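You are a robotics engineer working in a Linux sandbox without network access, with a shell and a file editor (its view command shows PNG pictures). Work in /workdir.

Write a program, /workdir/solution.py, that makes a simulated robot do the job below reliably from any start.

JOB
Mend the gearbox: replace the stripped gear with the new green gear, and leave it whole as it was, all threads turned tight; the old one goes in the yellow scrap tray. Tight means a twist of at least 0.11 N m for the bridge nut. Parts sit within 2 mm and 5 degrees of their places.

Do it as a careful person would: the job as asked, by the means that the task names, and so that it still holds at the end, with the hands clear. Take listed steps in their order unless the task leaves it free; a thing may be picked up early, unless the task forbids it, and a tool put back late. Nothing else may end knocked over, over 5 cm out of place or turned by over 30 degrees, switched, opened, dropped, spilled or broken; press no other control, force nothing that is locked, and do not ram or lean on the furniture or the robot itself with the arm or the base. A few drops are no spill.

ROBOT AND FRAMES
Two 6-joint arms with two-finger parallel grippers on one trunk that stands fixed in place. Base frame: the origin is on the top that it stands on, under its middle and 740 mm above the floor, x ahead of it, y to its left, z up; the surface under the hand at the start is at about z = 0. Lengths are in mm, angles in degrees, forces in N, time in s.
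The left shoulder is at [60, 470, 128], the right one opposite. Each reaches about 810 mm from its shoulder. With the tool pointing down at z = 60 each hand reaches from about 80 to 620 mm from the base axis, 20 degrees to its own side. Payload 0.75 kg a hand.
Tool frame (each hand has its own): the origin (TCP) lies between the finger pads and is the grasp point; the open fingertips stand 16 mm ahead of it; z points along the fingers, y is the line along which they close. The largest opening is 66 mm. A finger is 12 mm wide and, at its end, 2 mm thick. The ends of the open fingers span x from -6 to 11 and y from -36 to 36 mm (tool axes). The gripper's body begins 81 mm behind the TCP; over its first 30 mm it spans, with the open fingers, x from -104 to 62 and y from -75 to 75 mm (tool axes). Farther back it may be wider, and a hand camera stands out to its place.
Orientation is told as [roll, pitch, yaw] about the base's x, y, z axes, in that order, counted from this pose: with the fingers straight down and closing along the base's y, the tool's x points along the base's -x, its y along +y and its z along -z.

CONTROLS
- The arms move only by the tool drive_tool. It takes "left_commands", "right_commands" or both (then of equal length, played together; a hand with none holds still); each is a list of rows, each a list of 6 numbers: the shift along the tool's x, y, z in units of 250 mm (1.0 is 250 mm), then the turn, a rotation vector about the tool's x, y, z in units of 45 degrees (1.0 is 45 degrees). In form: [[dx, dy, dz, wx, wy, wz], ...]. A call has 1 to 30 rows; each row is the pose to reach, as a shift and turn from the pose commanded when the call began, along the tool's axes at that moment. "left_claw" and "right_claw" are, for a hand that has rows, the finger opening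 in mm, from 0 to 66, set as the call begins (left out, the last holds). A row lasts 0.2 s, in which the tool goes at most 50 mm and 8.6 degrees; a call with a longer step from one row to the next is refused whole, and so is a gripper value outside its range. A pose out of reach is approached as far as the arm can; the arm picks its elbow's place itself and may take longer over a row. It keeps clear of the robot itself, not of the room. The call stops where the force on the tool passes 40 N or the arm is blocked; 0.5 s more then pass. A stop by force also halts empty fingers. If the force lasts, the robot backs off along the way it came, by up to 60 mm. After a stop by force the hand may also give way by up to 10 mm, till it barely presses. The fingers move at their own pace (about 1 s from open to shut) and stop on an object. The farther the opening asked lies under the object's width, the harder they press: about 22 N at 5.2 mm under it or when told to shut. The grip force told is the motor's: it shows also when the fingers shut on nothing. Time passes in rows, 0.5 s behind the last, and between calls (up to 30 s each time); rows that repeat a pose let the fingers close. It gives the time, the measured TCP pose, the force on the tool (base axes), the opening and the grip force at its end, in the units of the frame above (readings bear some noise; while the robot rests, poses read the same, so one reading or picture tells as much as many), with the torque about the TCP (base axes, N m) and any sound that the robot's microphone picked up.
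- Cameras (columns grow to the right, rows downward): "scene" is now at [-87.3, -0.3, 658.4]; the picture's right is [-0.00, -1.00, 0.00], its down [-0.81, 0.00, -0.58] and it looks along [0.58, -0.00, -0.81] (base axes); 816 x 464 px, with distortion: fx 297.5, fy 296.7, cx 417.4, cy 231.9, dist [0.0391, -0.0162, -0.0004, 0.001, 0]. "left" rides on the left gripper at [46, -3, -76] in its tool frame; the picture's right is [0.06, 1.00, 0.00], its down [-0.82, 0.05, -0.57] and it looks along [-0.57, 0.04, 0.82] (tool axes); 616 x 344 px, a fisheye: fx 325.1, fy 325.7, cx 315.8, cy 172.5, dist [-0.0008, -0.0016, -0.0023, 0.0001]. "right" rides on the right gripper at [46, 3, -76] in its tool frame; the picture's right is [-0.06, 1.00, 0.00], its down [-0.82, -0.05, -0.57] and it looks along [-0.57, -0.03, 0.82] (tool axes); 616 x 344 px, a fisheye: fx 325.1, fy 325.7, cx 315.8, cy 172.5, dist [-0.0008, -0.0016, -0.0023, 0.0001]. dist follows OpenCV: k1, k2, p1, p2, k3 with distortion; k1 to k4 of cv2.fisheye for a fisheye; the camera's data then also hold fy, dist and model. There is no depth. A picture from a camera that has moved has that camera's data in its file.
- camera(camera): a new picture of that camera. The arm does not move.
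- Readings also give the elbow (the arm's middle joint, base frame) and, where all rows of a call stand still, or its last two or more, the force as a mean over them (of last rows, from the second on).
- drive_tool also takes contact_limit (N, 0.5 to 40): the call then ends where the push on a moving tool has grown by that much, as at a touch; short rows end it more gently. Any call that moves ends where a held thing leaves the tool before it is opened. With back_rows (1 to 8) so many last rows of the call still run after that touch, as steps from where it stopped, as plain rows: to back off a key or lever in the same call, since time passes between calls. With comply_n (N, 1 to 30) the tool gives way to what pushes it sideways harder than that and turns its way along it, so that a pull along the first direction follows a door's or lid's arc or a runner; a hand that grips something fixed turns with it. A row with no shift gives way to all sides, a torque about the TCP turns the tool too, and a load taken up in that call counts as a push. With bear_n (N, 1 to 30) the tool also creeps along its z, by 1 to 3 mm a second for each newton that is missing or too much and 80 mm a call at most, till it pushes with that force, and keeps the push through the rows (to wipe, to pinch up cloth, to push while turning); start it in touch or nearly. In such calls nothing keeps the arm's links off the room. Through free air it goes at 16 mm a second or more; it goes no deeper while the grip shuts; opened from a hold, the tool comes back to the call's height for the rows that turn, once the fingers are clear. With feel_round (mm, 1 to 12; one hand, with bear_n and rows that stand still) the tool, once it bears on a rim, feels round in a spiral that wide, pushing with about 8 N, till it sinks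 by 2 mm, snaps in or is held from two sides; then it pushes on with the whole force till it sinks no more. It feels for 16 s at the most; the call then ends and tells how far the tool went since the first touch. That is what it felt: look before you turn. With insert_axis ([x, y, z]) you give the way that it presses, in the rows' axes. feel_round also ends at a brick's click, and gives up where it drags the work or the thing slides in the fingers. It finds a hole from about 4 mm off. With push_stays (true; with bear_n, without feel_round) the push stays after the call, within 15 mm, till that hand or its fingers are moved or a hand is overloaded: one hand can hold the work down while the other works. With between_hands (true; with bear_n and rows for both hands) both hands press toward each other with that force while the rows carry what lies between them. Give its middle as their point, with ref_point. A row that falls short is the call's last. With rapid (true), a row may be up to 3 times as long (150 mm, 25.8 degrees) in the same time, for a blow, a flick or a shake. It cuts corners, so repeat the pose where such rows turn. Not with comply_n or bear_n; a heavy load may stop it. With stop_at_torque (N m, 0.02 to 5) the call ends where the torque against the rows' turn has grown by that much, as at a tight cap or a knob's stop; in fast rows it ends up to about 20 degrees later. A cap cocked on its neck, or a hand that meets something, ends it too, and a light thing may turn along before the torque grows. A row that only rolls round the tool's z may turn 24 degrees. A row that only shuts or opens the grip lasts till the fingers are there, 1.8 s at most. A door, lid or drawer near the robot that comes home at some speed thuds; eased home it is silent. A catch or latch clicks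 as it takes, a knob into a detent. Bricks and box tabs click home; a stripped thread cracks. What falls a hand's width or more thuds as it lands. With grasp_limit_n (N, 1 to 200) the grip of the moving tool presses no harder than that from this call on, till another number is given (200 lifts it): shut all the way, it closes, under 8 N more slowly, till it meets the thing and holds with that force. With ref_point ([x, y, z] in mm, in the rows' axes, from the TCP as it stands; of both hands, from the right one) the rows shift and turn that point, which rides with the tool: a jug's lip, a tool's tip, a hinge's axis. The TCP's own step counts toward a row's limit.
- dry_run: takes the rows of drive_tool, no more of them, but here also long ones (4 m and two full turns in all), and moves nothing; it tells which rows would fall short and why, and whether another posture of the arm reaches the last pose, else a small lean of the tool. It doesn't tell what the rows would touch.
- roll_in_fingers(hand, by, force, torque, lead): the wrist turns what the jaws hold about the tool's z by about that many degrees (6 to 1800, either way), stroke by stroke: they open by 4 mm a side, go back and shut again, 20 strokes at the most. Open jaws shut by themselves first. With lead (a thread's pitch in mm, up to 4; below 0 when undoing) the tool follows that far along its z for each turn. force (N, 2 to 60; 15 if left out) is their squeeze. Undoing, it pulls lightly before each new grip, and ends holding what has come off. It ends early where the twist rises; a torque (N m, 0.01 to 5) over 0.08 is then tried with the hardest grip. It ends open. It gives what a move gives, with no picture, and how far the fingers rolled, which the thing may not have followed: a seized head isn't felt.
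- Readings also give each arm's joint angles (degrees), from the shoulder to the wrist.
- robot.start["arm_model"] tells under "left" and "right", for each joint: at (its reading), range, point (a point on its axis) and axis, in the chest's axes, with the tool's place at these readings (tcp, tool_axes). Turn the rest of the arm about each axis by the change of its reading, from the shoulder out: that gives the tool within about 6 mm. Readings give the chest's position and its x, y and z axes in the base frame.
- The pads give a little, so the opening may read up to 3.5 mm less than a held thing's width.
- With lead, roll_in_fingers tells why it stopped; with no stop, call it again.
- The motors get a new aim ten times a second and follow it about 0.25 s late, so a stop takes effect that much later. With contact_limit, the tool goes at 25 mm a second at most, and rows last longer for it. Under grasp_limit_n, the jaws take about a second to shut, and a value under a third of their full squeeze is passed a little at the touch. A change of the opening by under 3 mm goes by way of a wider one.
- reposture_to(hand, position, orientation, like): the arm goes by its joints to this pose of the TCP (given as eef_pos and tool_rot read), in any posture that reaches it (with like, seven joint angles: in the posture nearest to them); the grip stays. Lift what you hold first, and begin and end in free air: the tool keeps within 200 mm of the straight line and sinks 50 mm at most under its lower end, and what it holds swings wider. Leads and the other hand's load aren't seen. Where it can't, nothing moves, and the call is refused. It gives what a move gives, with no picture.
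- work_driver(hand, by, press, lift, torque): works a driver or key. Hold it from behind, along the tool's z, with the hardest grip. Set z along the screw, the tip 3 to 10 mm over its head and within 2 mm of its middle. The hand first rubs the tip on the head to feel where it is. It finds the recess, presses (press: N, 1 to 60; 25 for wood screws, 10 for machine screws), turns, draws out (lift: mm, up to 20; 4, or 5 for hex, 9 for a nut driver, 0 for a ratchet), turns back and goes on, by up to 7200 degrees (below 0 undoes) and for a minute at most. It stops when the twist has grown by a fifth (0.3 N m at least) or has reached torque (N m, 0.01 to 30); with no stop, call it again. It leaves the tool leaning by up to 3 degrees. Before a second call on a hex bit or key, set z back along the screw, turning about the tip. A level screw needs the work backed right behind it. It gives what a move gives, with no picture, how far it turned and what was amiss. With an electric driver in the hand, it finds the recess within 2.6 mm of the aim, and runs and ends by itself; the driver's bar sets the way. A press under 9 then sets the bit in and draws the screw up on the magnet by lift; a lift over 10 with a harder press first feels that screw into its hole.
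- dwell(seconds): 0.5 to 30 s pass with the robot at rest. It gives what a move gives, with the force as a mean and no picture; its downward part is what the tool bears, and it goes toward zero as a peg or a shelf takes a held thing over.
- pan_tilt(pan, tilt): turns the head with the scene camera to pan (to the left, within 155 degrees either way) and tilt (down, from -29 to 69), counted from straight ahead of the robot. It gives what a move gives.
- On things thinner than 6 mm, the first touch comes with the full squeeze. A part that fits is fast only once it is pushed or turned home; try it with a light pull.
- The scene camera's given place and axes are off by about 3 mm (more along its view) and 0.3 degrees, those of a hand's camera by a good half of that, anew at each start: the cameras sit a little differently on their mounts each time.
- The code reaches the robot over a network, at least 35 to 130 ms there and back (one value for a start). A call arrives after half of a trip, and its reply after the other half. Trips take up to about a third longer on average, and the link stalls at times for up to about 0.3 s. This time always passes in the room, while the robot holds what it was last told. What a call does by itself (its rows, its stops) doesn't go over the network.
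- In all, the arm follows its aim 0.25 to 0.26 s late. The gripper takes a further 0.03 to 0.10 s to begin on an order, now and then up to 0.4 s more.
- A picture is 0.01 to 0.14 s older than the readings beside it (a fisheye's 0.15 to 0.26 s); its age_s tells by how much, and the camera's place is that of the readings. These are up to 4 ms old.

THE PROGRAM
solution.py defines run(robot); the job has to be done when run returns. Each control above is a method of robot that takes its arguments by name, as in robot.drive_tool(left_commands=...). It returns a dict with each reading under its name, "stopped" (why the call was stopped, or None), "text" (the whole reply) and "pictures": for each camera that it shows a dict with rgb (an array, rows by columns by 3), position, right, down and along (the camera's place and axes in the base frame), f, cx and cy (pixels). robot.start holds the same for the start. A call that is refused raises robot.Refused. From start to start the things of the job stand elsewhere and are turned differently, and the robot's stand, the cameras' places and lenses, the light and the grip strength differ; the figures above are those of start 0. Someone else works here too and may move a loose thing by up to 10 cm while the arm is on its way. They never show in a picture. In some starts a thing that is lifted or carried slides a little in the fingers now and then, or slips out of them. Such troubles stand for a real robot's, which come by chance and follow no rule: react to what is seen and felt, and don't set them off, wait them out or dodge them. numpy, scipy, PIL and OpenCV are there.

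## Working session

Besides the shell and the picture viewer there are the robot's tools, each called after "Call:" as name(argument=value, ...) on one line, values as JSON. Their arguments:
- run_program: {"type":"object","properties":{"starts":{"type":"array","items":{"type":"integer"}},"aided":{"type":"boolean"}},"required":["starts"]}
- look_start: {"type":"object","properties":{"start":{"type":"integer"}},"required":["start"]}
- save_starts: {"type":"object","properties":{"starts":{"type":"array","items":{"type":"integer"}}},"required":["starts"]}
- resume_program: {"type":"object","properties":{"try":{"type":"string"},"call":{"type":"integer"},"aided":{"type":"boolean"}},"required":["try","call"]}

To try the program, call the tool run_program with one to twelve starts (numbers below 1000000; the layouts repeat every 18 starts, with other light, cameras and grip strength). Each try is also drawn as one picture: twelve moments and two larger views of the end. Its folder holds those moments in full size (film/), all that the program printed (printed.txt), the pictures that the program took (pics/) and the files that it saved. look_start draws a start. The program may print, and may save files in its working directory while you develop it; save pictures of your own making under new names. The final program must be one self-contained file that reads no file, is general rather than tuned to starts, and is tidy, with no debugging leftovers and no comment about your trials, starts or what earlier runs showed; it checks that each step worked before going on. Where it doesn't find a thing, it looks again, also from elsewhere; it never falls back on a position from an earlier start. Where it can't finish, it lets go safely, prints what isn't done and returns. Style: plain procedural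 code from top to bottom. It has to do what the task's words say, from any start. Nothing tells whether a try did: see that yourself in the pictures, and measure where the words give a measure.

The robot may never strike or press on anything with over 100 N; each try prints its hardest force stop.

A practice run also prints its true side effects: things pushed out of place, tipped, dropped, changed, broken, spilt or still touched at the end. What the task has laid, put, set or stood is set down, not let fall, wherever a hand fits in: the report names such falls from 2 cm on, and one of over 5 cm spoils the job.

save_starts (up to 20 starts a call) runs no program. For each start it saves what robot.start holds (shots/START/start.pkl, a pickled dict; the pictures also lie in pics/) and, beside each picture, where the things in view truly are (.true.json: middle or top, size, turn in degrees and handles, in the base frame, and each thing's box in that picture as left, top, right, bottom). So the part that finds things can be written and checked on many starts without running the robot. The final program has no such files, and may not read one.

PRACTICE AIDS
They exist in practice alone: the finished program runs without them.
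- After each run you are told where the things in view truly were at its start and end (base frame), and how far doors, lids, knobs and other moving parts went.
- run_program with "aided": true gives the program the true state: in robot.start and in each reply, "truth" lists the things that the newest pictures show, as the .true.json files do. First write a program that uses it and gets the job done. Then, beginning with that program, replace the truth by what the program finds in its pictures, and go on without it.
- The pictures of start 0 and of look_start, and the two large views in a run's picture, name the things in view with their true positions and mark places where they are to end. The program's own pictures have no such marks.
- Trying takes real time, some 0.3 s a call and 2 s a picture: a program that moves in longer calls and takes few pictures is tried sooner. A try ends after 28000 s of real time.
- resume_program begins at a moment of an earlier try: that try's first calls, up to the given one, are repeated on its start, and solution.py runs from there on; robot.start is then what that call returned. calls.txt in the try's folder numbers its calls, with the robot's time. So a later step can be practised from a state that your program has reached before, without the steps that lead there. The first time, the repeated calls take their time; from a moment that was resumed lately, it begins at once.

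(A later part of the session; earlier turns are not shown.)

View /workdir/pics/a.png

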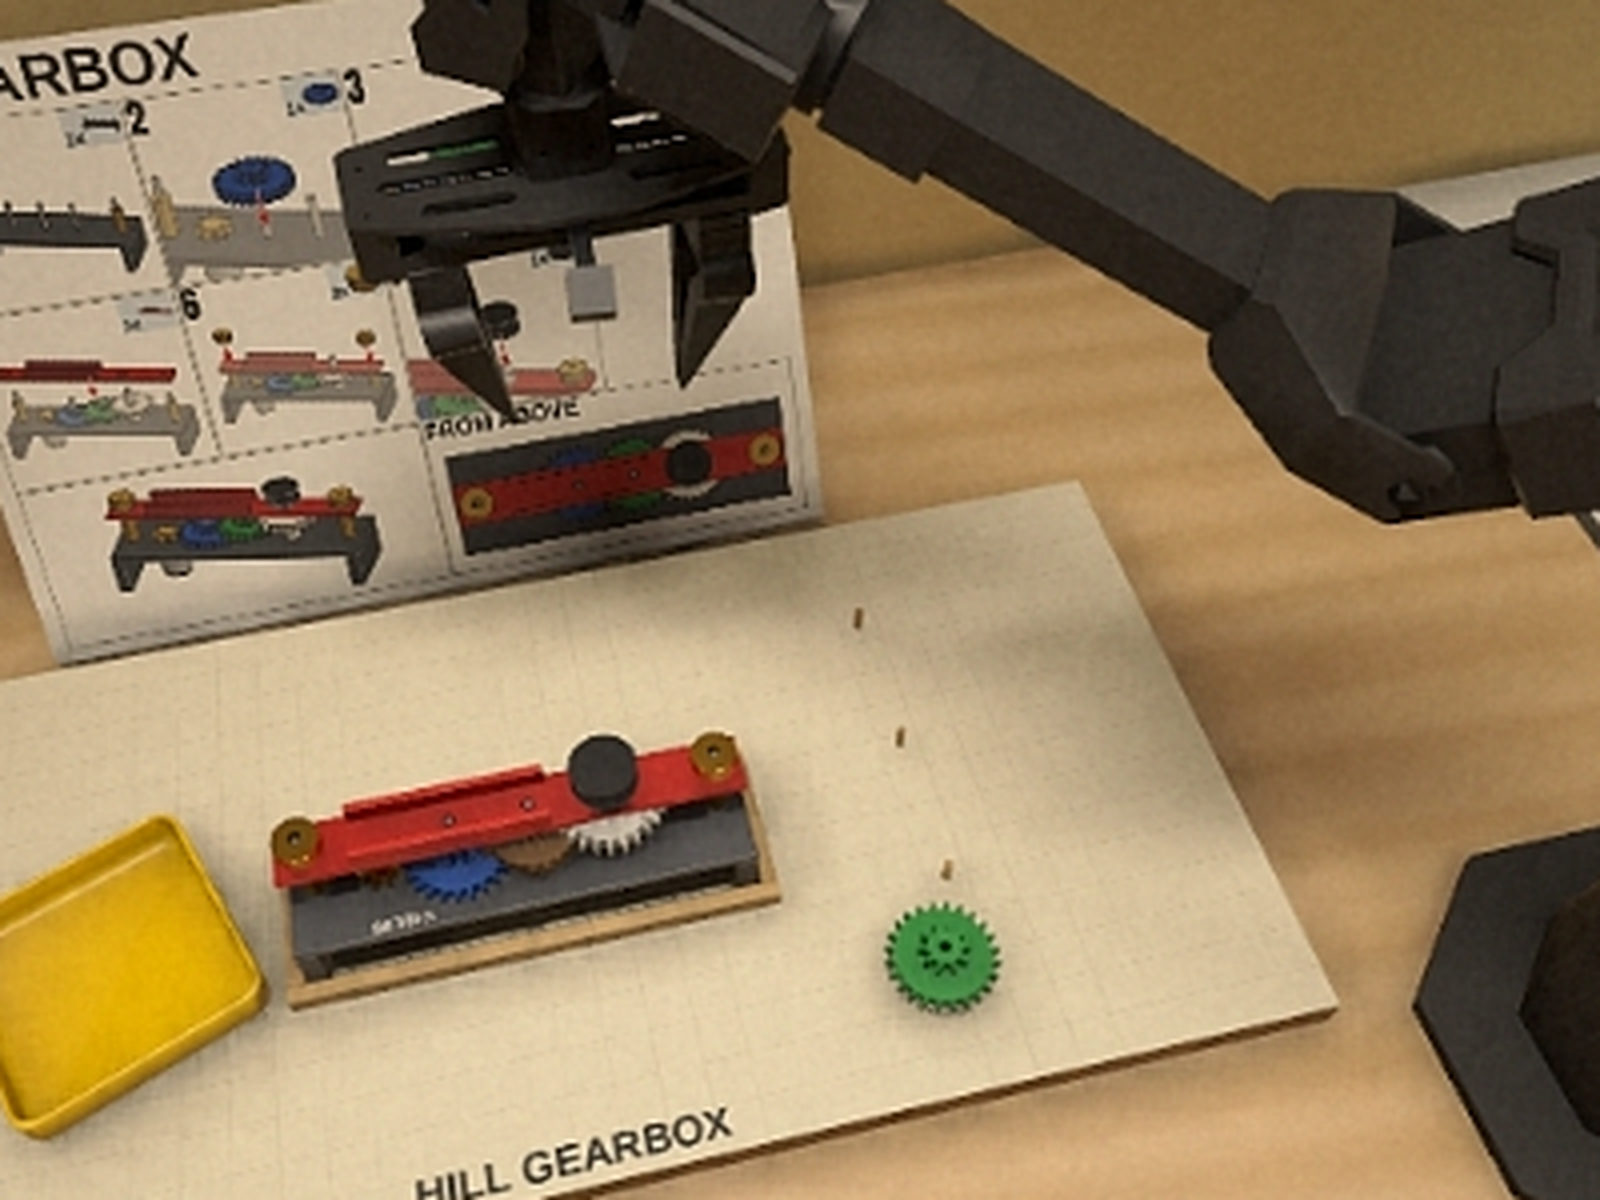

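```bash
mkdir -p /workdir/dev; cd /workdir; cat > dev/lib0.py <<'EOF'
import numpy as np, cv2, time, json, pickle
from scipy.spatial.transform import Rotation as Rot
np.set_printoptions(precision=2, suppress=True, linewidth=200)
R0 = np.diag([-1., 1., -1.])
def rot_of(rpy): return Rot.from_euler('xyz', rpy, degrees=True).as_matrix() @ R0
def rpy_of(R): return Rot.from_matrix(R @ R0).as_euler('xyz', degrees=True)
S = {}
def note(r):
    S['r'] = r
    return r
def pose(h):
    r = S['r']
    return np.array(r[h + '_eef_pos'], float), rot_of(r[h + '_tool_rot'])
def show(h, tag=''):
    r = S['r']
    print(tag, 't=%.1f' % r['time_s'], r[h + '_eef_pos'], r[h + '_tool_rot'], 'F', r[h + '_ft_force'], 'M', r[h + '_moment'], 'w', r[h + '_grip_width'], r[h + '_finger_force'], r['stopped'] or '')
def rel(robot, h, dp, dR=None, step=30, astep=7, hold=0, claw=None, **kw):
    p, R = pose(h)
    d = R.T @ np.array(dp, float)
    w = np.zeros(3) if dR is None else R.T @ Rot.from_matrix(dR).as_rotvec(degrees=True)
    n = int(max(1, np.ceil(np.linalg.norm(d) / step), np.ceil(np.linalg.norm(w) / astep)))
    rows = [list(np.r_[d * (i + 1) / n / 250, w * (i + 1) / n / 45]) for i in range(n)]
    rows += [rows[-1]] * hold
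    a = {h + '_commands': rows}
    if claw is not None: a[h + '_claw'] = claw
    return note(robot.drive_tool(**a, **kw))
def goto(robot, h, p1, rpy, n=1, **kw):
    for i in range(n):
        p, R = pose(h)
        rel(robot, h, np.array(p1) - p, rot_of(rpy) @ R.T, **kw)
    return S['r']
def truth(name, r=None):
    return [t for t in (r or S['r'])['truth'] if t['name'] == name and 'centre' in t]
EOF
cat dev/lib0.py > solution.py; cat >> solution.py <<'EOF'
def run(robot):
    note(robot.start)
    print(type(robot.start['truth']), str(robot.start['truth'])[:300])
    h='right'
    c=np.array([350,-40,0.])
    r=goto(robot,'left',[330,250,250],[0,0,0]); print(r['text']); print(r.keys(), r['pictures'].keys())
    for p,rpy in [([430,-140,230],[0,-35,0]),([430,-40,230],[0,-35,0]),([430,-40,150],[0,-35,0]),([430,-140,150],[0,-35,0]),
                  ([400,-40,200],[0,0,0]),([350,-40,200],[0,0,0]),([350,-60,140],[0,0,0]),([350,-130,125],[0,0,0]),([350,-81,130],[0,0,0]),([350,-10,125],[0,0,0]),
                  ([350,-40,150],[0,0,90]),([350,-81,130],[0,0,90]),([350,-130,125],[0,0,90]), ([336,-252,70],[0,0,90]), ([336,-252,70],[0,0,0]), ([260,-80,70],[0,-35,0]),([260,-20,70],[0,-35,0])]:
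        if p[0]==336 and rpy[2]==90: goto(robot,h,[336,-252,130],rpy)
        if p[0]==260 and p[1]==-80: goto(robot,h,[230,-252,80],rpy)
        goto(robot,h,p,rpy); show(h,str(p))
        goto(robot,h,p,rpy); show(h,'   ')
        r=note(robot.camera(camera=h))
    print(r['text']); print(r.keys(), r['pictures'].keys())
    note(robot.camera(camera='scene'))
EOF
```

```text
(no output)
```

Call:
run_program(starts=[1], aided=true)

```text
start 1: the program crashed; ended at 4 s after 4 calls; force stops 0; side effects: none; picture: runs/002_start1/film.png
truly, at the start (base frame, mm): blue gear middle [350.0, -13.0, 62.0], turned -90.0 degrees; green gear middle [336.0, -252.0, 30.0], turned -56.0 degrees; white gear middle [350.0, -81.0, 77.0], turned -90.0 degrees; bearing bridge middle [350.0, -40.0, 88.0], turned -90.0 degrees; bridge nut middle [350.0, 50.0, 91.0], turned -90.0 degrees; bridge nut middle [350.0, -130.0, 91.0], turned -90.0 degrees; output pulley middle [350.0, -81.0, 99.0], turned -90.0 degrees; stripped gear middle [350.0, -47.0, 66.0], turned -90.0 degrees; yellow scrap tray top [435.0, 175.0, 22.0], turned -90.0 degrees; motor pinion middle [350.0, 22.0, 59.0], turned to 0.0 degrees (shut 0.0, open 360.0); gearbox frame middle [350.0, -40.0, 56.0], turned -90.0 degrees; yellow scrap tray middle [435.0, 175.0, 29.0], turned -90.0 degrees; cream project board middle [365.0, -40.0, 16.0], turned -90.0 degrees; gearbox leaflet middle [635.0, -40.0, 133.0], turned -90.0 degrees
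truly, at the end (base frame, mm): blue gear middle [350.0, -13.0, 62.0], turned -90.0 degrees; green gear middle [336.0, -252.0, 30.0], turned -56.0 degrees; white gear middle [350.0, -81.0, 77.0], turned -90.0 degrees; bearing bridge middle [350.0, -40.0, 88.0], turned -90.0 degrees; bridge nut middle [350.0, 50.0, 91.0], turned -90.0 degrees; bridge nut middle [350.0, -130.0, 91.0], turned -90.0 degrees; output pulley middle [350.0, -81.0, 99.0], turned -90.0 degrees; stripped gear middle [350.0, -47.0, 66.0], turned -90.0 degrees; yellow scrap tray top [435.0, 175.0, 22.0], turned -90.0 degrees; gearbox frame middle [350.0, -40.0, 56.0], turned -90.0 degrees; motor pinion middle [350.0, 22.0, 59.0], turned to 0.0 degrees (shut 0.0, open 360.0); cream project board middle [365.0, -40.0, 16.0], turned -90.0 degrees; yellow scrap tray middle [435.0, 175.0, 29.0], turned -90.0 degrees; gearbox leaflet middle [635.0, -40.0, 133.0], turned -90.0 degrees
truly, parts that move: motor pinion turns from 0 (shut) to 360 (open) degrees: 0 at the start, 0 to 0 on the way, 0 at the end
<class 'list'> [{'name': 'blue gear', 'centre': [350.0, -13.0, 62.0], 'size': [51.0, 51.0, 16.0], 'yaw': -90.0, 'tilt': 0, 'foot_top_z': [54.0, 70.0]}, {'name': 'green gear', 'centre': [336.0, -252.0, 30.0], 'size': [51.0, 51.0, 24.0], 'yaw': -56.0, 'tilt': 0, 'foot_top_z': [18.0, 42.0]}, {'name': 'white gear', 'c
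time_s: 1.6
left_eef_pos: [331.9, 249.5, 248.7]
left_tool_rot: [0.0, 0.1, -0.1]
left_ft_force: [3.7, -2.5, 2.0]
left_moment: [0.05, -0.01, 0.03]
left_grip_width: 66.0
left_finger_force: 0.0
left_joint angles: [39.0, -1.6, 0.0, 88.0, 0.0, 93.7, 38.9]
left_elbow: [99.9, 438.1, 430.0]
right_eef_pos: [322.4, -142.9, 248.2]
right_tool_rot: [-0.9, 0.7, 0.4]
right_ft_force: [0.3, 1.0, 1.1]
right_moment: [-0.03, 0.04, 0.03]
right_grip_width: 66.0
right_finger_force: 0.0
right_joint angles: [51.3, 13.2, 0.0, 68.9, 0.0, 99.1, 50.9]
right_elbow: [139.0, -371.1, 406.9]
left joints allow a turn about the tool's z of: [210.0, -130.0]
chest position: [0.0, -0.0, 128.1]
chest axes: [[1.0, 0.0, 0.0], [0.0, 1.0, 0.0], [0.0, 0.0, 1.0]]
head pan, tilt: [-0.4, 51.3]
dict_keys(['stopped', 'text', 'time_s', 'left_eef_pos', 'left_tool_rot', 'left_ft_force', 'left_moment', 'left_grip_width', 'left_finger_force', 'left_joint angles', 'left_elbow', 'right_eef_pos', 'right_tool_rot', 'right_ft_force', 'right_moment', 'right_grip_width', 'right_finger_force', 'right_joint angles', 'right_elbow', "left joints allow a turn about the tool's z of", 'chest position', 'chest axes', 'head pan, tilt', 'truth', 'pictures']) dict_keys([])
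[430, -140, 230] t=3.4 [428.6, -138.7, 226.4] [-0.5, -33.9, 0.3] F [3.1, 4.0, 1.3] M [-0.04, 0.08, 0.0] w 66.0 0.0 
    t=4.2 [430.5, -138.6, 227.8] [0.1, -35.1, 0.4] F [3.2, 4.9, 2.0] M [-0.08, 0.11, -0.03] w 66.0 0.1 
Traceback (most recent call last):
  File "solution.py", line 45, in run
    goto(robot,h,p,rpy); show(h,str(p))
    ~~~~^^^^^^^^^^^^^^^
  File "solution.py", line 29, in goto
    p, R = pose(h)
           ~~~~^^^
  File "solution.py", line 13, in pose
    return np.array(r[h + '_eef_pos'], float), rot_of(r[h + '_tool_rot'])
                    ~^^^^^^^^^^^^^^^^
KeyError: 'right_eef_pos'
```

```bash
cd /workdir; python3 - <<'EOF'
s=open('dev/lib0.py').read()
s=s.replace("    S['r'] = r\n","    S['r'] = {**S.get('r', {}), **r}\n")
old=open('solution.py').read()
open('dev/lib0.py','w').write(s)
open('solution.py','w').write(s+old[old.index('def run(robot)'):].replace("print(r['text']); print(r.keys(), r['pictures'].keys())\n    for","pass\n    for"))
EOF
ls runs/002_start1 runs/002_start1/*; cat runs/002_start1/calls.txt | cut -c1-200
```

```text
runs/002_start1/calls.txt
runs/002_start1/film.png
runs/002_start1/printed.txt
runs/002_start1/solution.py

runs/002_start1:
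calls.txt
film
film.png
pics
printed.txt
solution.py

runs/002_start1/film:
00_0s.png
01_0s.png
02_0s.png
03_0s.png
04_0s.png
05_0s.png
06_4s.png
07_4s.png
08_4s.png
09_4s.png
10_4s.png
11_4s.png

runs/002_start1/pics:
000_left.json
000_left.png
000_right.json
000_right.png
000_scene.json
000_scene.png
004_right.json
004_right.png
1 1.6 s drive_tool
2 3.4 s drive_tool
3 4.2 s drive_tool
4 4.2 s camera
```

Call:
run_program(starts=[1], aided=true)

```text
start 1: the program ran to its end; ended at 46 s after 55 calls; force stops 0; side effects: none; picture: runs/003_start1/film.png
truly, at the start (base frame, mm): blue gear middle [350.0, -13.0, 62.0], turned -90.0 degrees; green gear middle [336.0, -252.0, 30.0], turned -56.0 degrees; white gear middle [350.0, -81.0, 77.0], turned -90.0 degrees; bearing bridge middle [350.0, -40.0, 88.0], turned -90.0 degrees; bridge nut middle [350.0, 50.0, 91.0], turned -90.0 degrees; bridge nut middle [350.0, -130.0, 91.0], turned -90.0 degrees; output pulley middle [350.0, -81.0, 99.0], turned -90.0 degrees; stripped gear middle [350.0, -47.0, 66.0], turned -90.0 degrees; yellow scrap tray top [435.0, 175.0, 22.0], turned -90.0 degrees; motor pinion middle [350.0, 22.0, 59.0], turned to 0.0 degrees (shut 0.0, open 360.0); gearbox frame middle [350.0, -40.0, 56.0], turned -90.0 degrees; yellow scrap tray middle [435.0, 175.0, 29.0], turned -90.0 degrees; cream project board middle [365.0, -40.0, 16.0], turned -90.0 degrees; gearbox leaflet middle [635.0, -40.0, 133.0], turned -90.0 degrees
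truly, at the end (base frame, mm): blue gear middle [350.0, -13.0, 62.0], turned -90.0 degrees; green gear middle [336.0, -252.0, 30.0], turned -56.0 degrees; white gear middle [350.0, -81.0, 77.0], turned -90.0 degrees; bearing bridge middle [350.0, -40.0, 88.0], turned -90.0 degrees; bridge nut middle [350.0, 50.0, 91.0], turned -90.0 degrees; bridge nut middle [350.0, -130.0, 91.0], turned -90.0 degrees; output pulley middle [350.0, -81.0, 99.0], turned -90.0 degrees; stripped gear middle [350.0, -47.0, 66.0], turned -90.0 degrees; yellow scrap tray top [435.0, 175.0, 22.0], turned -90.0 degrees; gearbox frame middle [350.0, -40.0, 56.0], turned -90.0 degrees; motor pinion middle [350.0, 22.0, 59.0], turned to 0.0 degrees (shut 0.0, open 360.0); cream project board middle [365.0, -40.0, 16.0], turned -90.0 degrees; yellow scrap tray middle [435.0, 175.0, 29.0], turned -90.0 degrees; gearbox leaflet middle [635.0, -40.0, 133.0], turned -90.0 degrees
truly, parts that move: motor pinion turns from 0 (shut) to 360 (open) degrees: 0 at the start, 0 to 0 on the way, 0 at the end
 t=16.6 [347.3, -57.2, 144.7] [0.5, -0.3, 0.0] F [4.2, 7.0, 1.4] M [-0.03, 0.06, -0.09] w 66.0 0.0 
    t=17.3 [350.2, -59.4, 144.1] [0.5, -0.5, 0.0] F [1.8, 2.7, 0.1] M [0.09, -0.02, -0.07] w 66.0 0.0 
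[350, -130, 125] t=18.6 [353.0, -129.1, 123.6] [-0.1, 0.1, -0.1] F [4.1, 4.9, 1.2] M [-0.02, -0.01, -0.02] w 66.0 0.0 
    t=19.4 [350.9, -131.3, 125.0] [-0.1, 0.1, -0.1] F [4.2, 4.2, 0.7] M [-0.05, -0.01, -0.02] w 66.0 0.1 
[350, -81, 130] t=20.5 [348.3, -84.3, 134.6] [0.2, -0.1, 0.2] F [-4.0, -4.7, -1.0] M [0.03, -0.02, 0.06] w 66.0 0.1 
    t=21.2 [349.8, -82.1, 130.8] [0.0, 0.0, 0.1] F [-4.0, -4.7, -1.2] M [-0.03, 0.03, 0.01] w 66.0 0.1 
[350, -10, 125] t=22.5 [350.4, -10.1, 124.3] [0.1, -0.1, 0.2] F [-4.6, -6.9, -1.2] M [0.06, 0.04, 0.02] w 66.0 0.0 
    t=23.3 [350.8, -9.4, 125.1] [-0.3, 0.1, -0.2] F [-5.2, -8.4, -2.5] M [0.06, -0.05, 0.07] w 66.0 0.1 
[350, -40, 150] t=26.6 [347.1, -34.7, 141.5] [0.3, 0.4, 89.8] F [5.0, 7.3, 1.3] M [-0.05, 0.02, -0.07] w 66.0 0.1 
    t=27.4 [350.3, -39.7, 149.7] [0.0, 0.0, 89.9] F [3.8, 6.3, 1.6] M [0.07, -0.01, -0.03] w 66.0 0.0 
[350, -81, 130] t=28.4 [351.0, -80.8, 132.4] [0.0, 0.0, 89.9] F [4.2, 5.1, 0.8] M [-0.02, 0.01, -0.04] w 66.0 0.1 
    t=29.2 [350.0, -81.3, 130.1] [0.1, -0.2, 90.3] F [4.0, 6.1, 0.3] M [-0.08, 0.04, -0.05] w 66.0 0.0 
[350, -130, 125] t=30.4 [350.9, -128.9, 125.1] [-0.1, -0.3, 89.9] F [3.9, 3.6, 0.0] M [-0.01, 0.02, -0.05] w 66.0 0.0 
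    t=31.1 [349.8, -130.8, 125.4] [0.0, -0.1, 90.0] F [3.0, 3.9, 0.4] M [0.03, 0.0, -0.03] w 66.0 0.1 
[336, -252, 70] t=34.0 [337.5, -253.4, 78.8] [-0.8, -0.8, 90.2] F [0.4, -0.3, 2.1] M [-0.05, -0.01, 0.01] w 66.0 0.1 
    t=34.8 [336.2, -251.9, 69.2] [0.0, -0.2, 89.6] F [1.0, 0.1, 2.9] M [-0.04, 0.08, 0.05] w 66.0 0.1 
[336, -252, 70] t=38.1 [335.3, -252.1, 67.7] [-0.3, -0.1, 0.4] F [2.4, 1.3, 0.9] M [0.0, 0.02, 0.05] w 66.0 0.0 
    t=38.9 [332.3, -252.6, 67.8] [-0.6, 0.6, 0.1] F [-2.1, -1.7, -0.4] M [0.01, -0.04, 0.07] w 66.0 0.0 
[260, -80, 70] t=42.8 [260.4, -86.1, 67.1] [-0.2, -35.2, -0.2] F [-1.1, -3.5, 0.1] M [0.08, -0.06, 0.0] w 66.0 0.1 
    t=43.6 [260.3, -80.1, 69.4] [-0.3, -34.8, 0.3] F [-0.2, -4.1, 0.7] M [0.07, -0.02, -0.03] w 66.0 0.1 
[260, -20, 70] t=44.9 [258.6, -20.6, 70.5] [-0.2, -34.9, 0.1] F [-0.7, -5.0, -0.1] M [0.03, -0.05, 0.05] w 66.0 0.0 
    t=45.7 [258.9, -18.5, 70.3] [-0.1, -35.0, 0.0] F [-1.9, -4.8, 0.6] M [0.09, -0.03, 0.02] w 66.0 0.1 
taken
dict_keys(['stopped', 'text', 'taken', 'truth', 'pictures']) dict_keys(['right'])
```

```bash
cd /workdir; cat > dev/mont.py <<'EOF'
import sys
from PIL import Image, ImageDraw
def mont(files, out, cols=2, scale=1.0, rot=False, crop=None):
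    ims=[]
    for f in files:
        m=Image.open(f).convert('RGB')
        if crop: m=m.crop(crop)
        if rot: m=m.rotate(180)
        m=m.resize((int(m.width*scale),int(m.height*scale)),Image.LANCZOS)
        ImageDraw.Draw(m).text((3,3),f.split('/')[-1],fill=(0,255,255))
        ims.append(m)
    w=max(m.width for m in ims);h=max(m.height for m in ims)
    W=Image.new('RGB',(w*cols,h*((len(ims)+cols-1)//cols)))
    for i,m in enumerate(ims): W.paste(m,(w*(i%cols),h*(i//cols)))
    W.save(out)
if __name__=='__main__':
    import argparse
    a=argparse.ArgumentParser(); a.add_argument('f',nargs='+'); a.add_argument('-o',default='/workdir/pics/m.png'); a.add_argument('-c',type=int,default=2); a.add_argument('-s',type=float,default=1); a.add_argument('-r',action='store_true'); a.add_argument('--crop',type=int,nargs=4)
    a=a.parse_args(); mont(a.f,a.o,a.c,a.s,a.r,a.crop)
EOF
ls runs/003_start1/pics/*.png | xargs -n1 basename | tr '\n' ' '; F=($(ls runs/003_start1/pics/*_right.png)); python3 dev/mont.py ${F[@]:1:4} -r -s 1.4 -o pics/m1.png; python3 dev/mont.py ${F[@]:5:6} -r -s 1.3 -o pics/m2.png; python3 dev/mont.py ${F[@]:11:7} -r -s 1.2 -o pics/m3.png
```

```text
000_left.png 000_right.png 000_scene.png 004_right.png 008_right.png 011_right.png 015_right.png 018_right.png 021_right.png 025_right.png 028_right.png 031_right.png 035_right.png 038_right.png 042_right.png 045_right.png 050_right.png 053_right.png 058_right.png 061_right.png 062_scene.png 
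```

View /workdir/pics/m1.png

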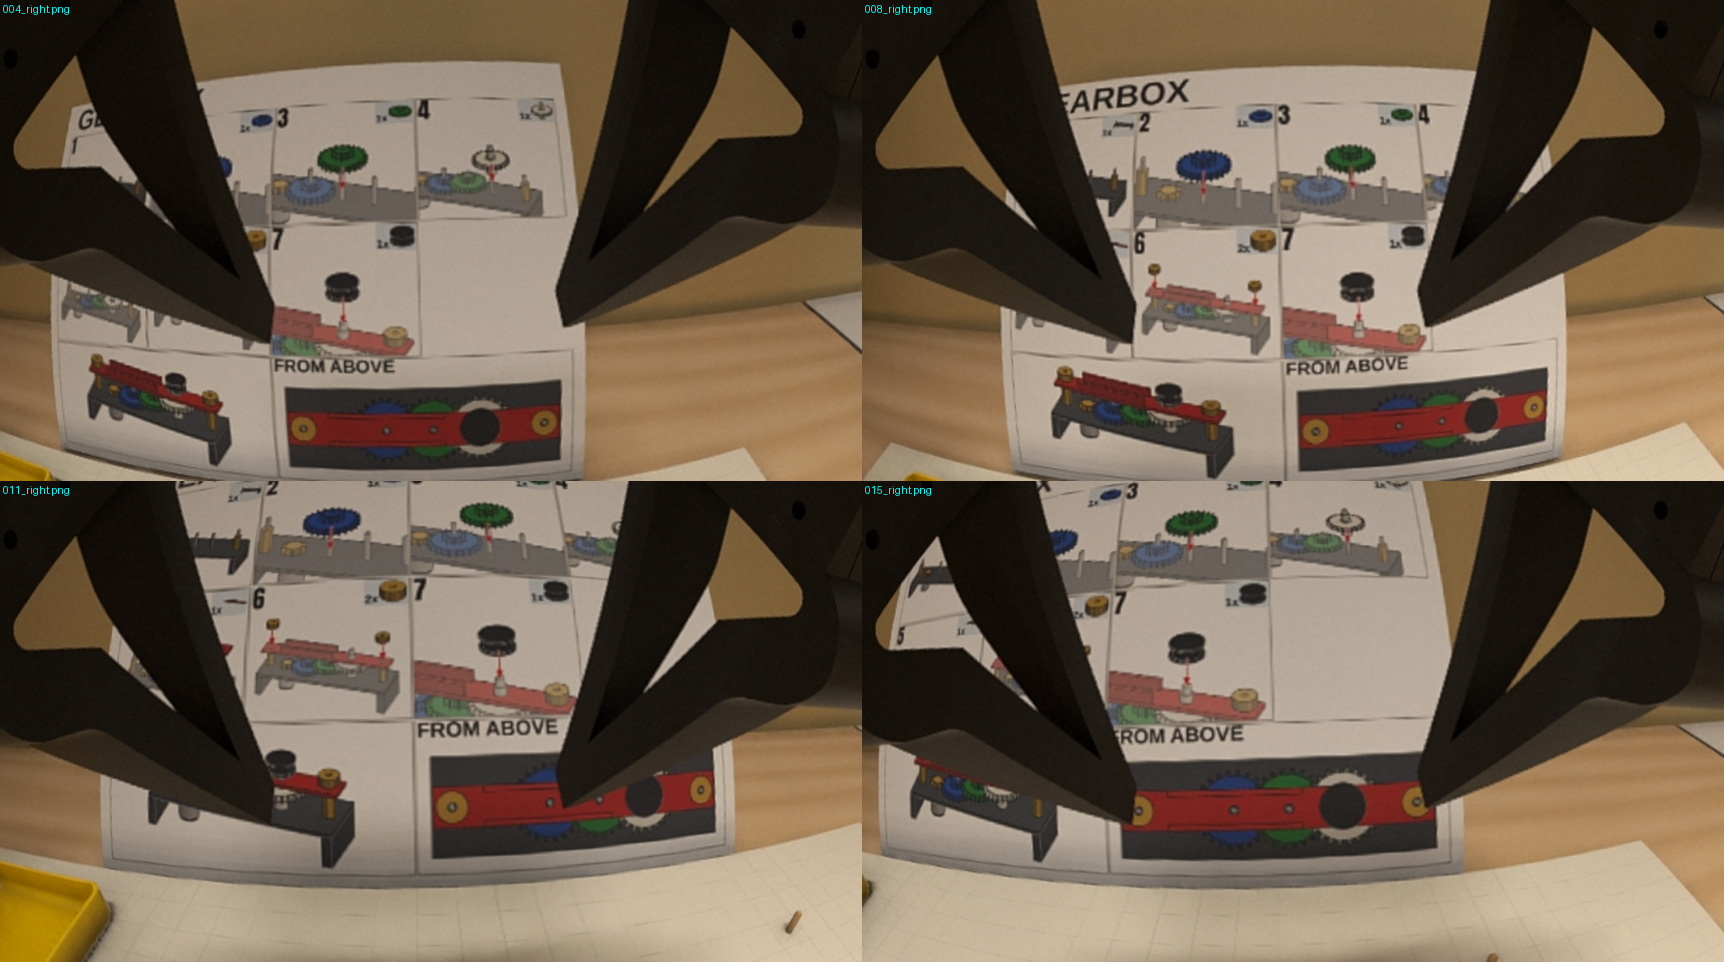

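View /workdir/pics/m2.png

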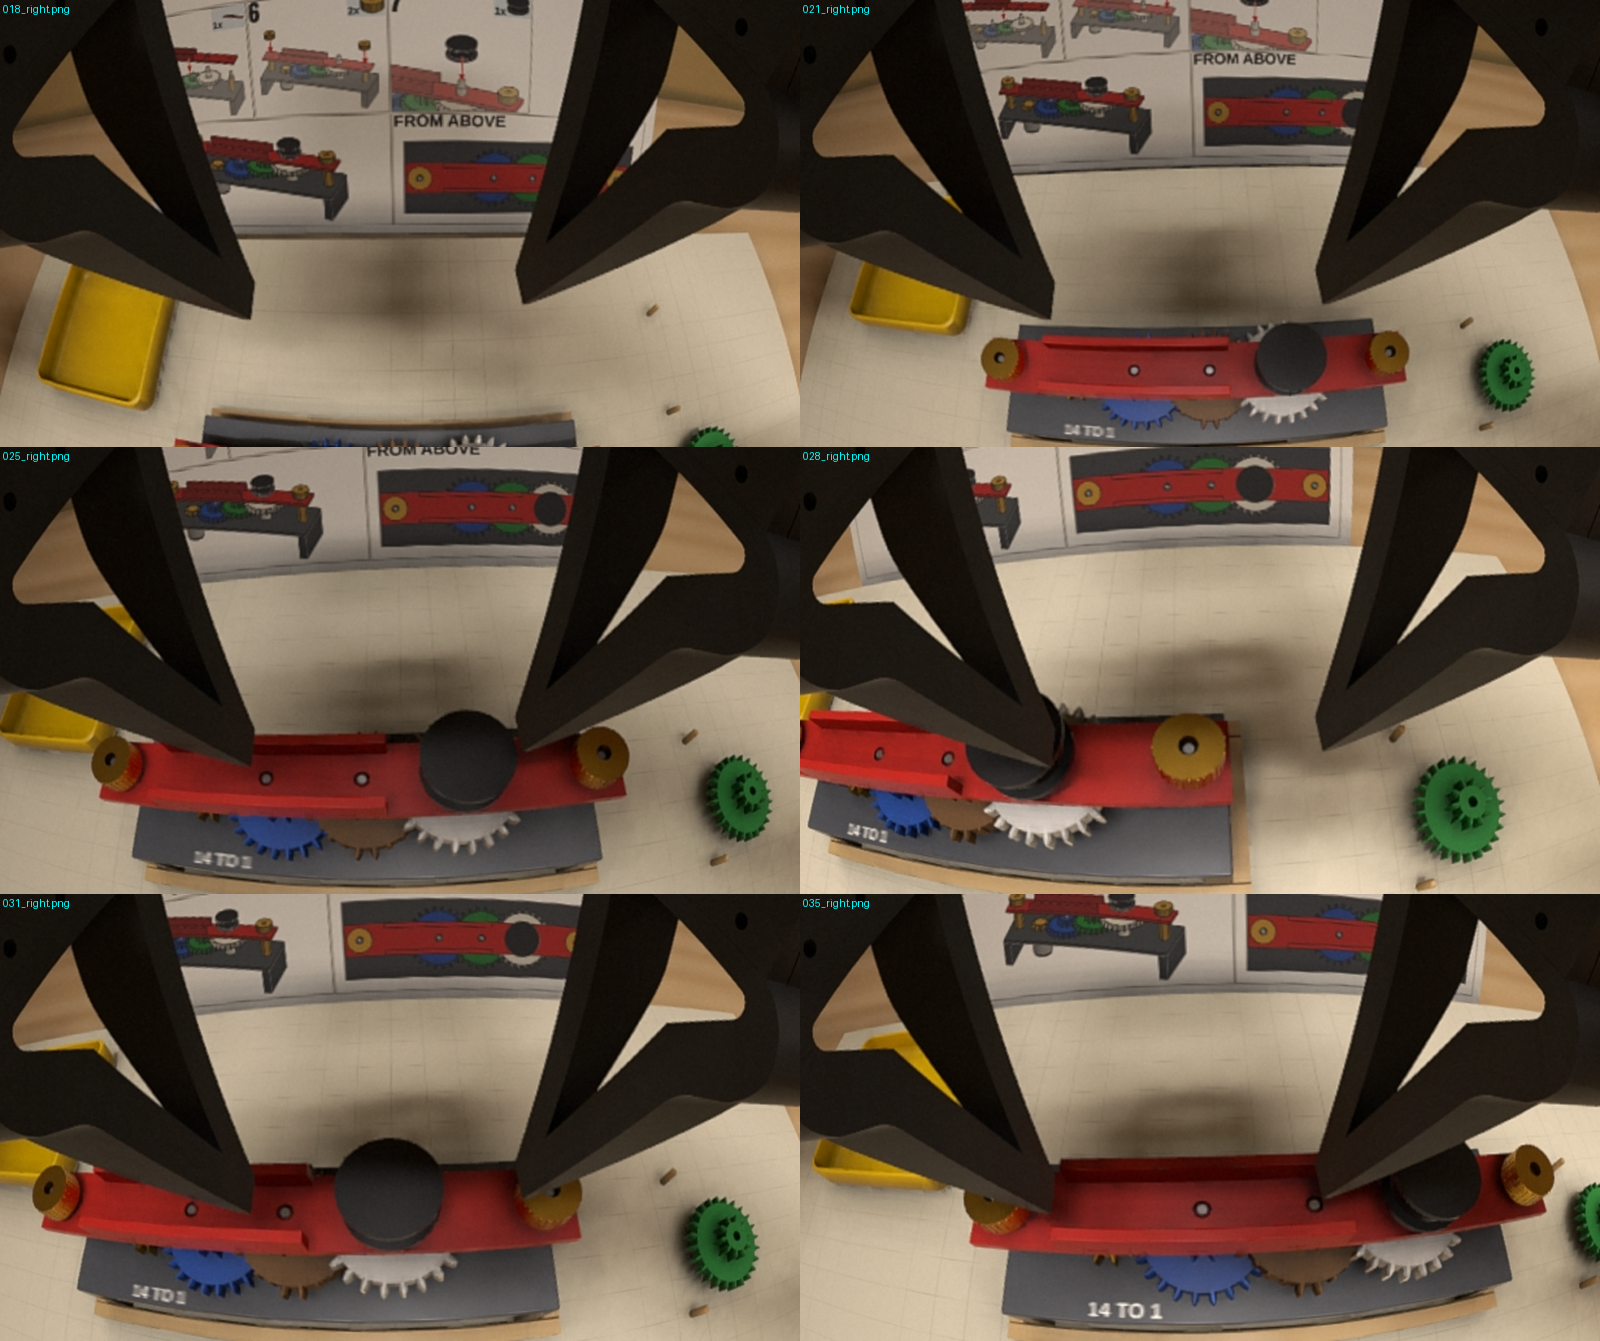

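View /workdir/pics/m3.png

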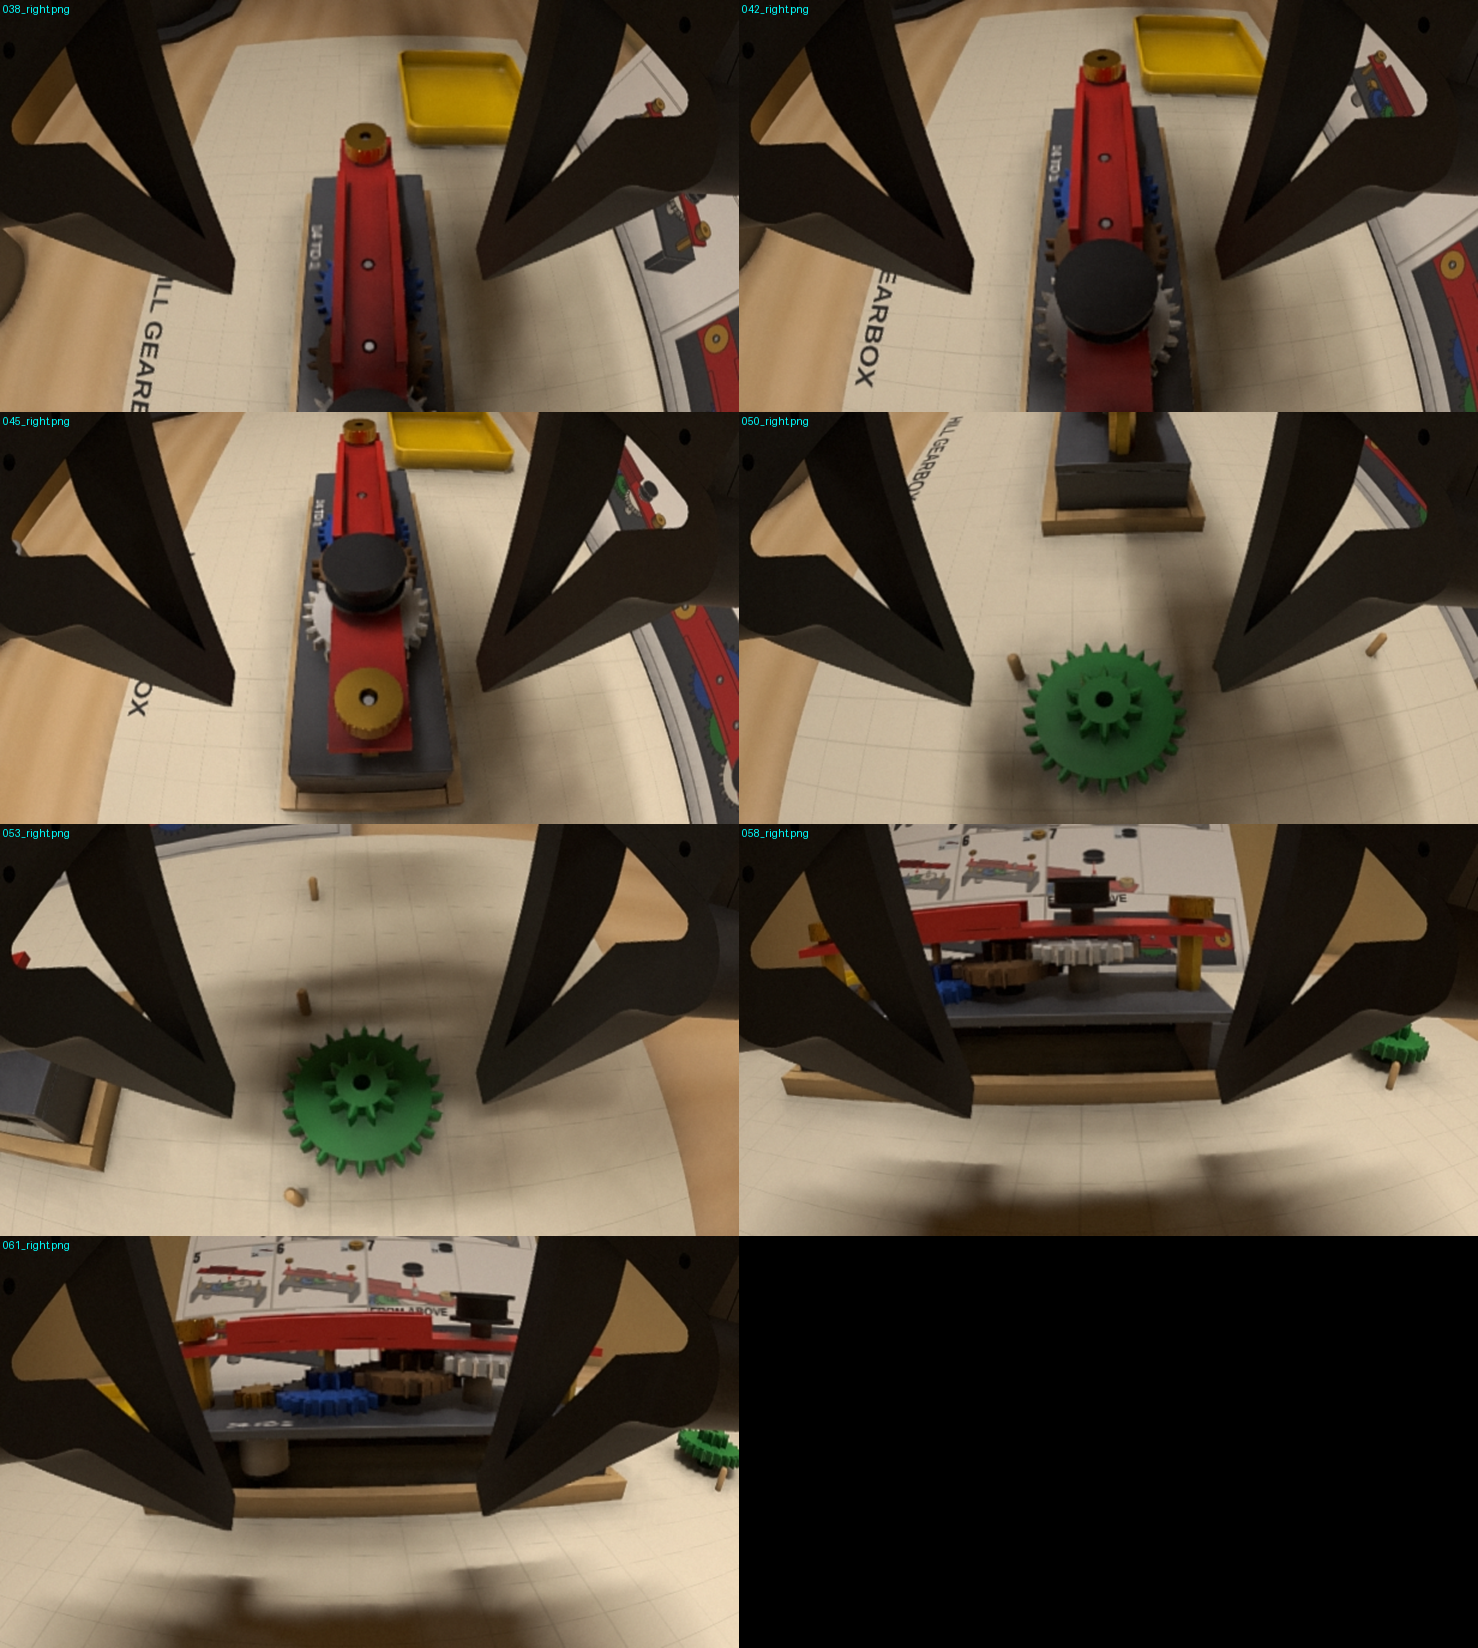

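```bash
cd /workdir; cat > dev/vis0.py <<'EOF'
import numpy as np, cv2, json
from scipy.spatial.transform import Rotation as Rot
from scipy.ndimage import map_coordinates
from PIL import Image
np.set_printoptions(precision=2, suppress=True, linewidth=200)

def T(R=None, p=(0, 0, 0)):
    M = np.eye(4)
    if R is not None: M[:3, :3] = R
    M[:3, 3] = p
    return M
def turn(v): return Rot.from_rotvec(v, degrees=True).as_matrix()
def apply(M, P): return np.asarray(P, float) @ M[:3, :3].T + M[:3, 3]
inv = np.linalg.inv
def load(f):
    c = json.load(open(f.replace('.png', '.json')))
    c['rgb'] = np.array(Image.open(f).convert('RGB'))
    return c
def cam_pose(c):
    R = Rot.from_matrix(np.array([c['right'], c['down'], c['along']]).T).as_matrix()
    return T(R, c['position'])
def project(c, P):
    k = c['dist']; P = np.asarray(P, float)
    x, y, z = P[..., 0], P[..., 1], P[..., 2]
    if c['model'] == 'fisheye':
        r = np.hypot(x, y) + 1e-9
        a = np.arctan2(r, z); q = np.minimum(a, 1.4) ** 2
        s = a * (1 + q * (k[0] + q * (k[1] + q * (k[2] + q * k[3])))) / r
        x, y = x * s, y * s
    else:
        z = np.maximum(z, 1e-3)
        x, y = x / z, y / z
        q = np.minimum(x * x + y * y, 3.0)
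        s = 1 + q * (k[0] + q * (k[1] + q * k[4]))
        x, y = x * s + 2 * k[2] * x * y + k[3] * (q + 2 * x * x), y * s + k[2] * (q + 2 * y * y) + 2 * k[3] * x * y
    return np.stack([c['cx'] + c['f'] * x, c['cy'] + c['fy'] * y], -1)
def rays(c, uv):
    uv = np.asarray(uv, float)
    want = (uv - [c['cx'], c['cy']]) / [c['f'], c['fy']]
    m = want.copy()
    for i in range(6):
        if c['model'] == 'fisheye':
            a = np.linalg.norm(m, axis=-1, keepdims=True) + 1e-9
            d = np.concatenate([m / a * np.sin(a), np.cos(a)], -1)
        else:
            d = np.concatenate([m, np.ones_like(m[..., :1])], -1)
        m = m + (uv - project(c, d)) / [c['f'], c['fy']]
    return d / np.linalg.norm(d, axis=-1, keepdims=True)
EOF
python3 - <<'EOF'
import sys; sys.path.insert(0,'/workdir/dev')
from vis0 import *
for n in ['025','042','058','061']:
    c=load(f'/workdir/runs/003_start1/pics/{n}_right.png')
    m=c['rgb'][::-1,::-1]
    Image.fromarray(np.clip(255*(m/255.)**0.7,0,255).astype('uint8')).resize((616*3,344*3),Image.BICUBIC).save(f'/workdir/pics/z{n}.png')
a=Image.open('/workdir/pics/z058.png').crop((350,50,1400,750)); b=Image.open('/workdir/pics/z061.png').crop((350,100,1400,750))
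W=Image.new('RGB',(1050,1350)); W.paste(a,(0,0)); W.paste(b,(0,700)); W.save('/workdir/pics/m.png')
EOF
```

```text
(no output)
```

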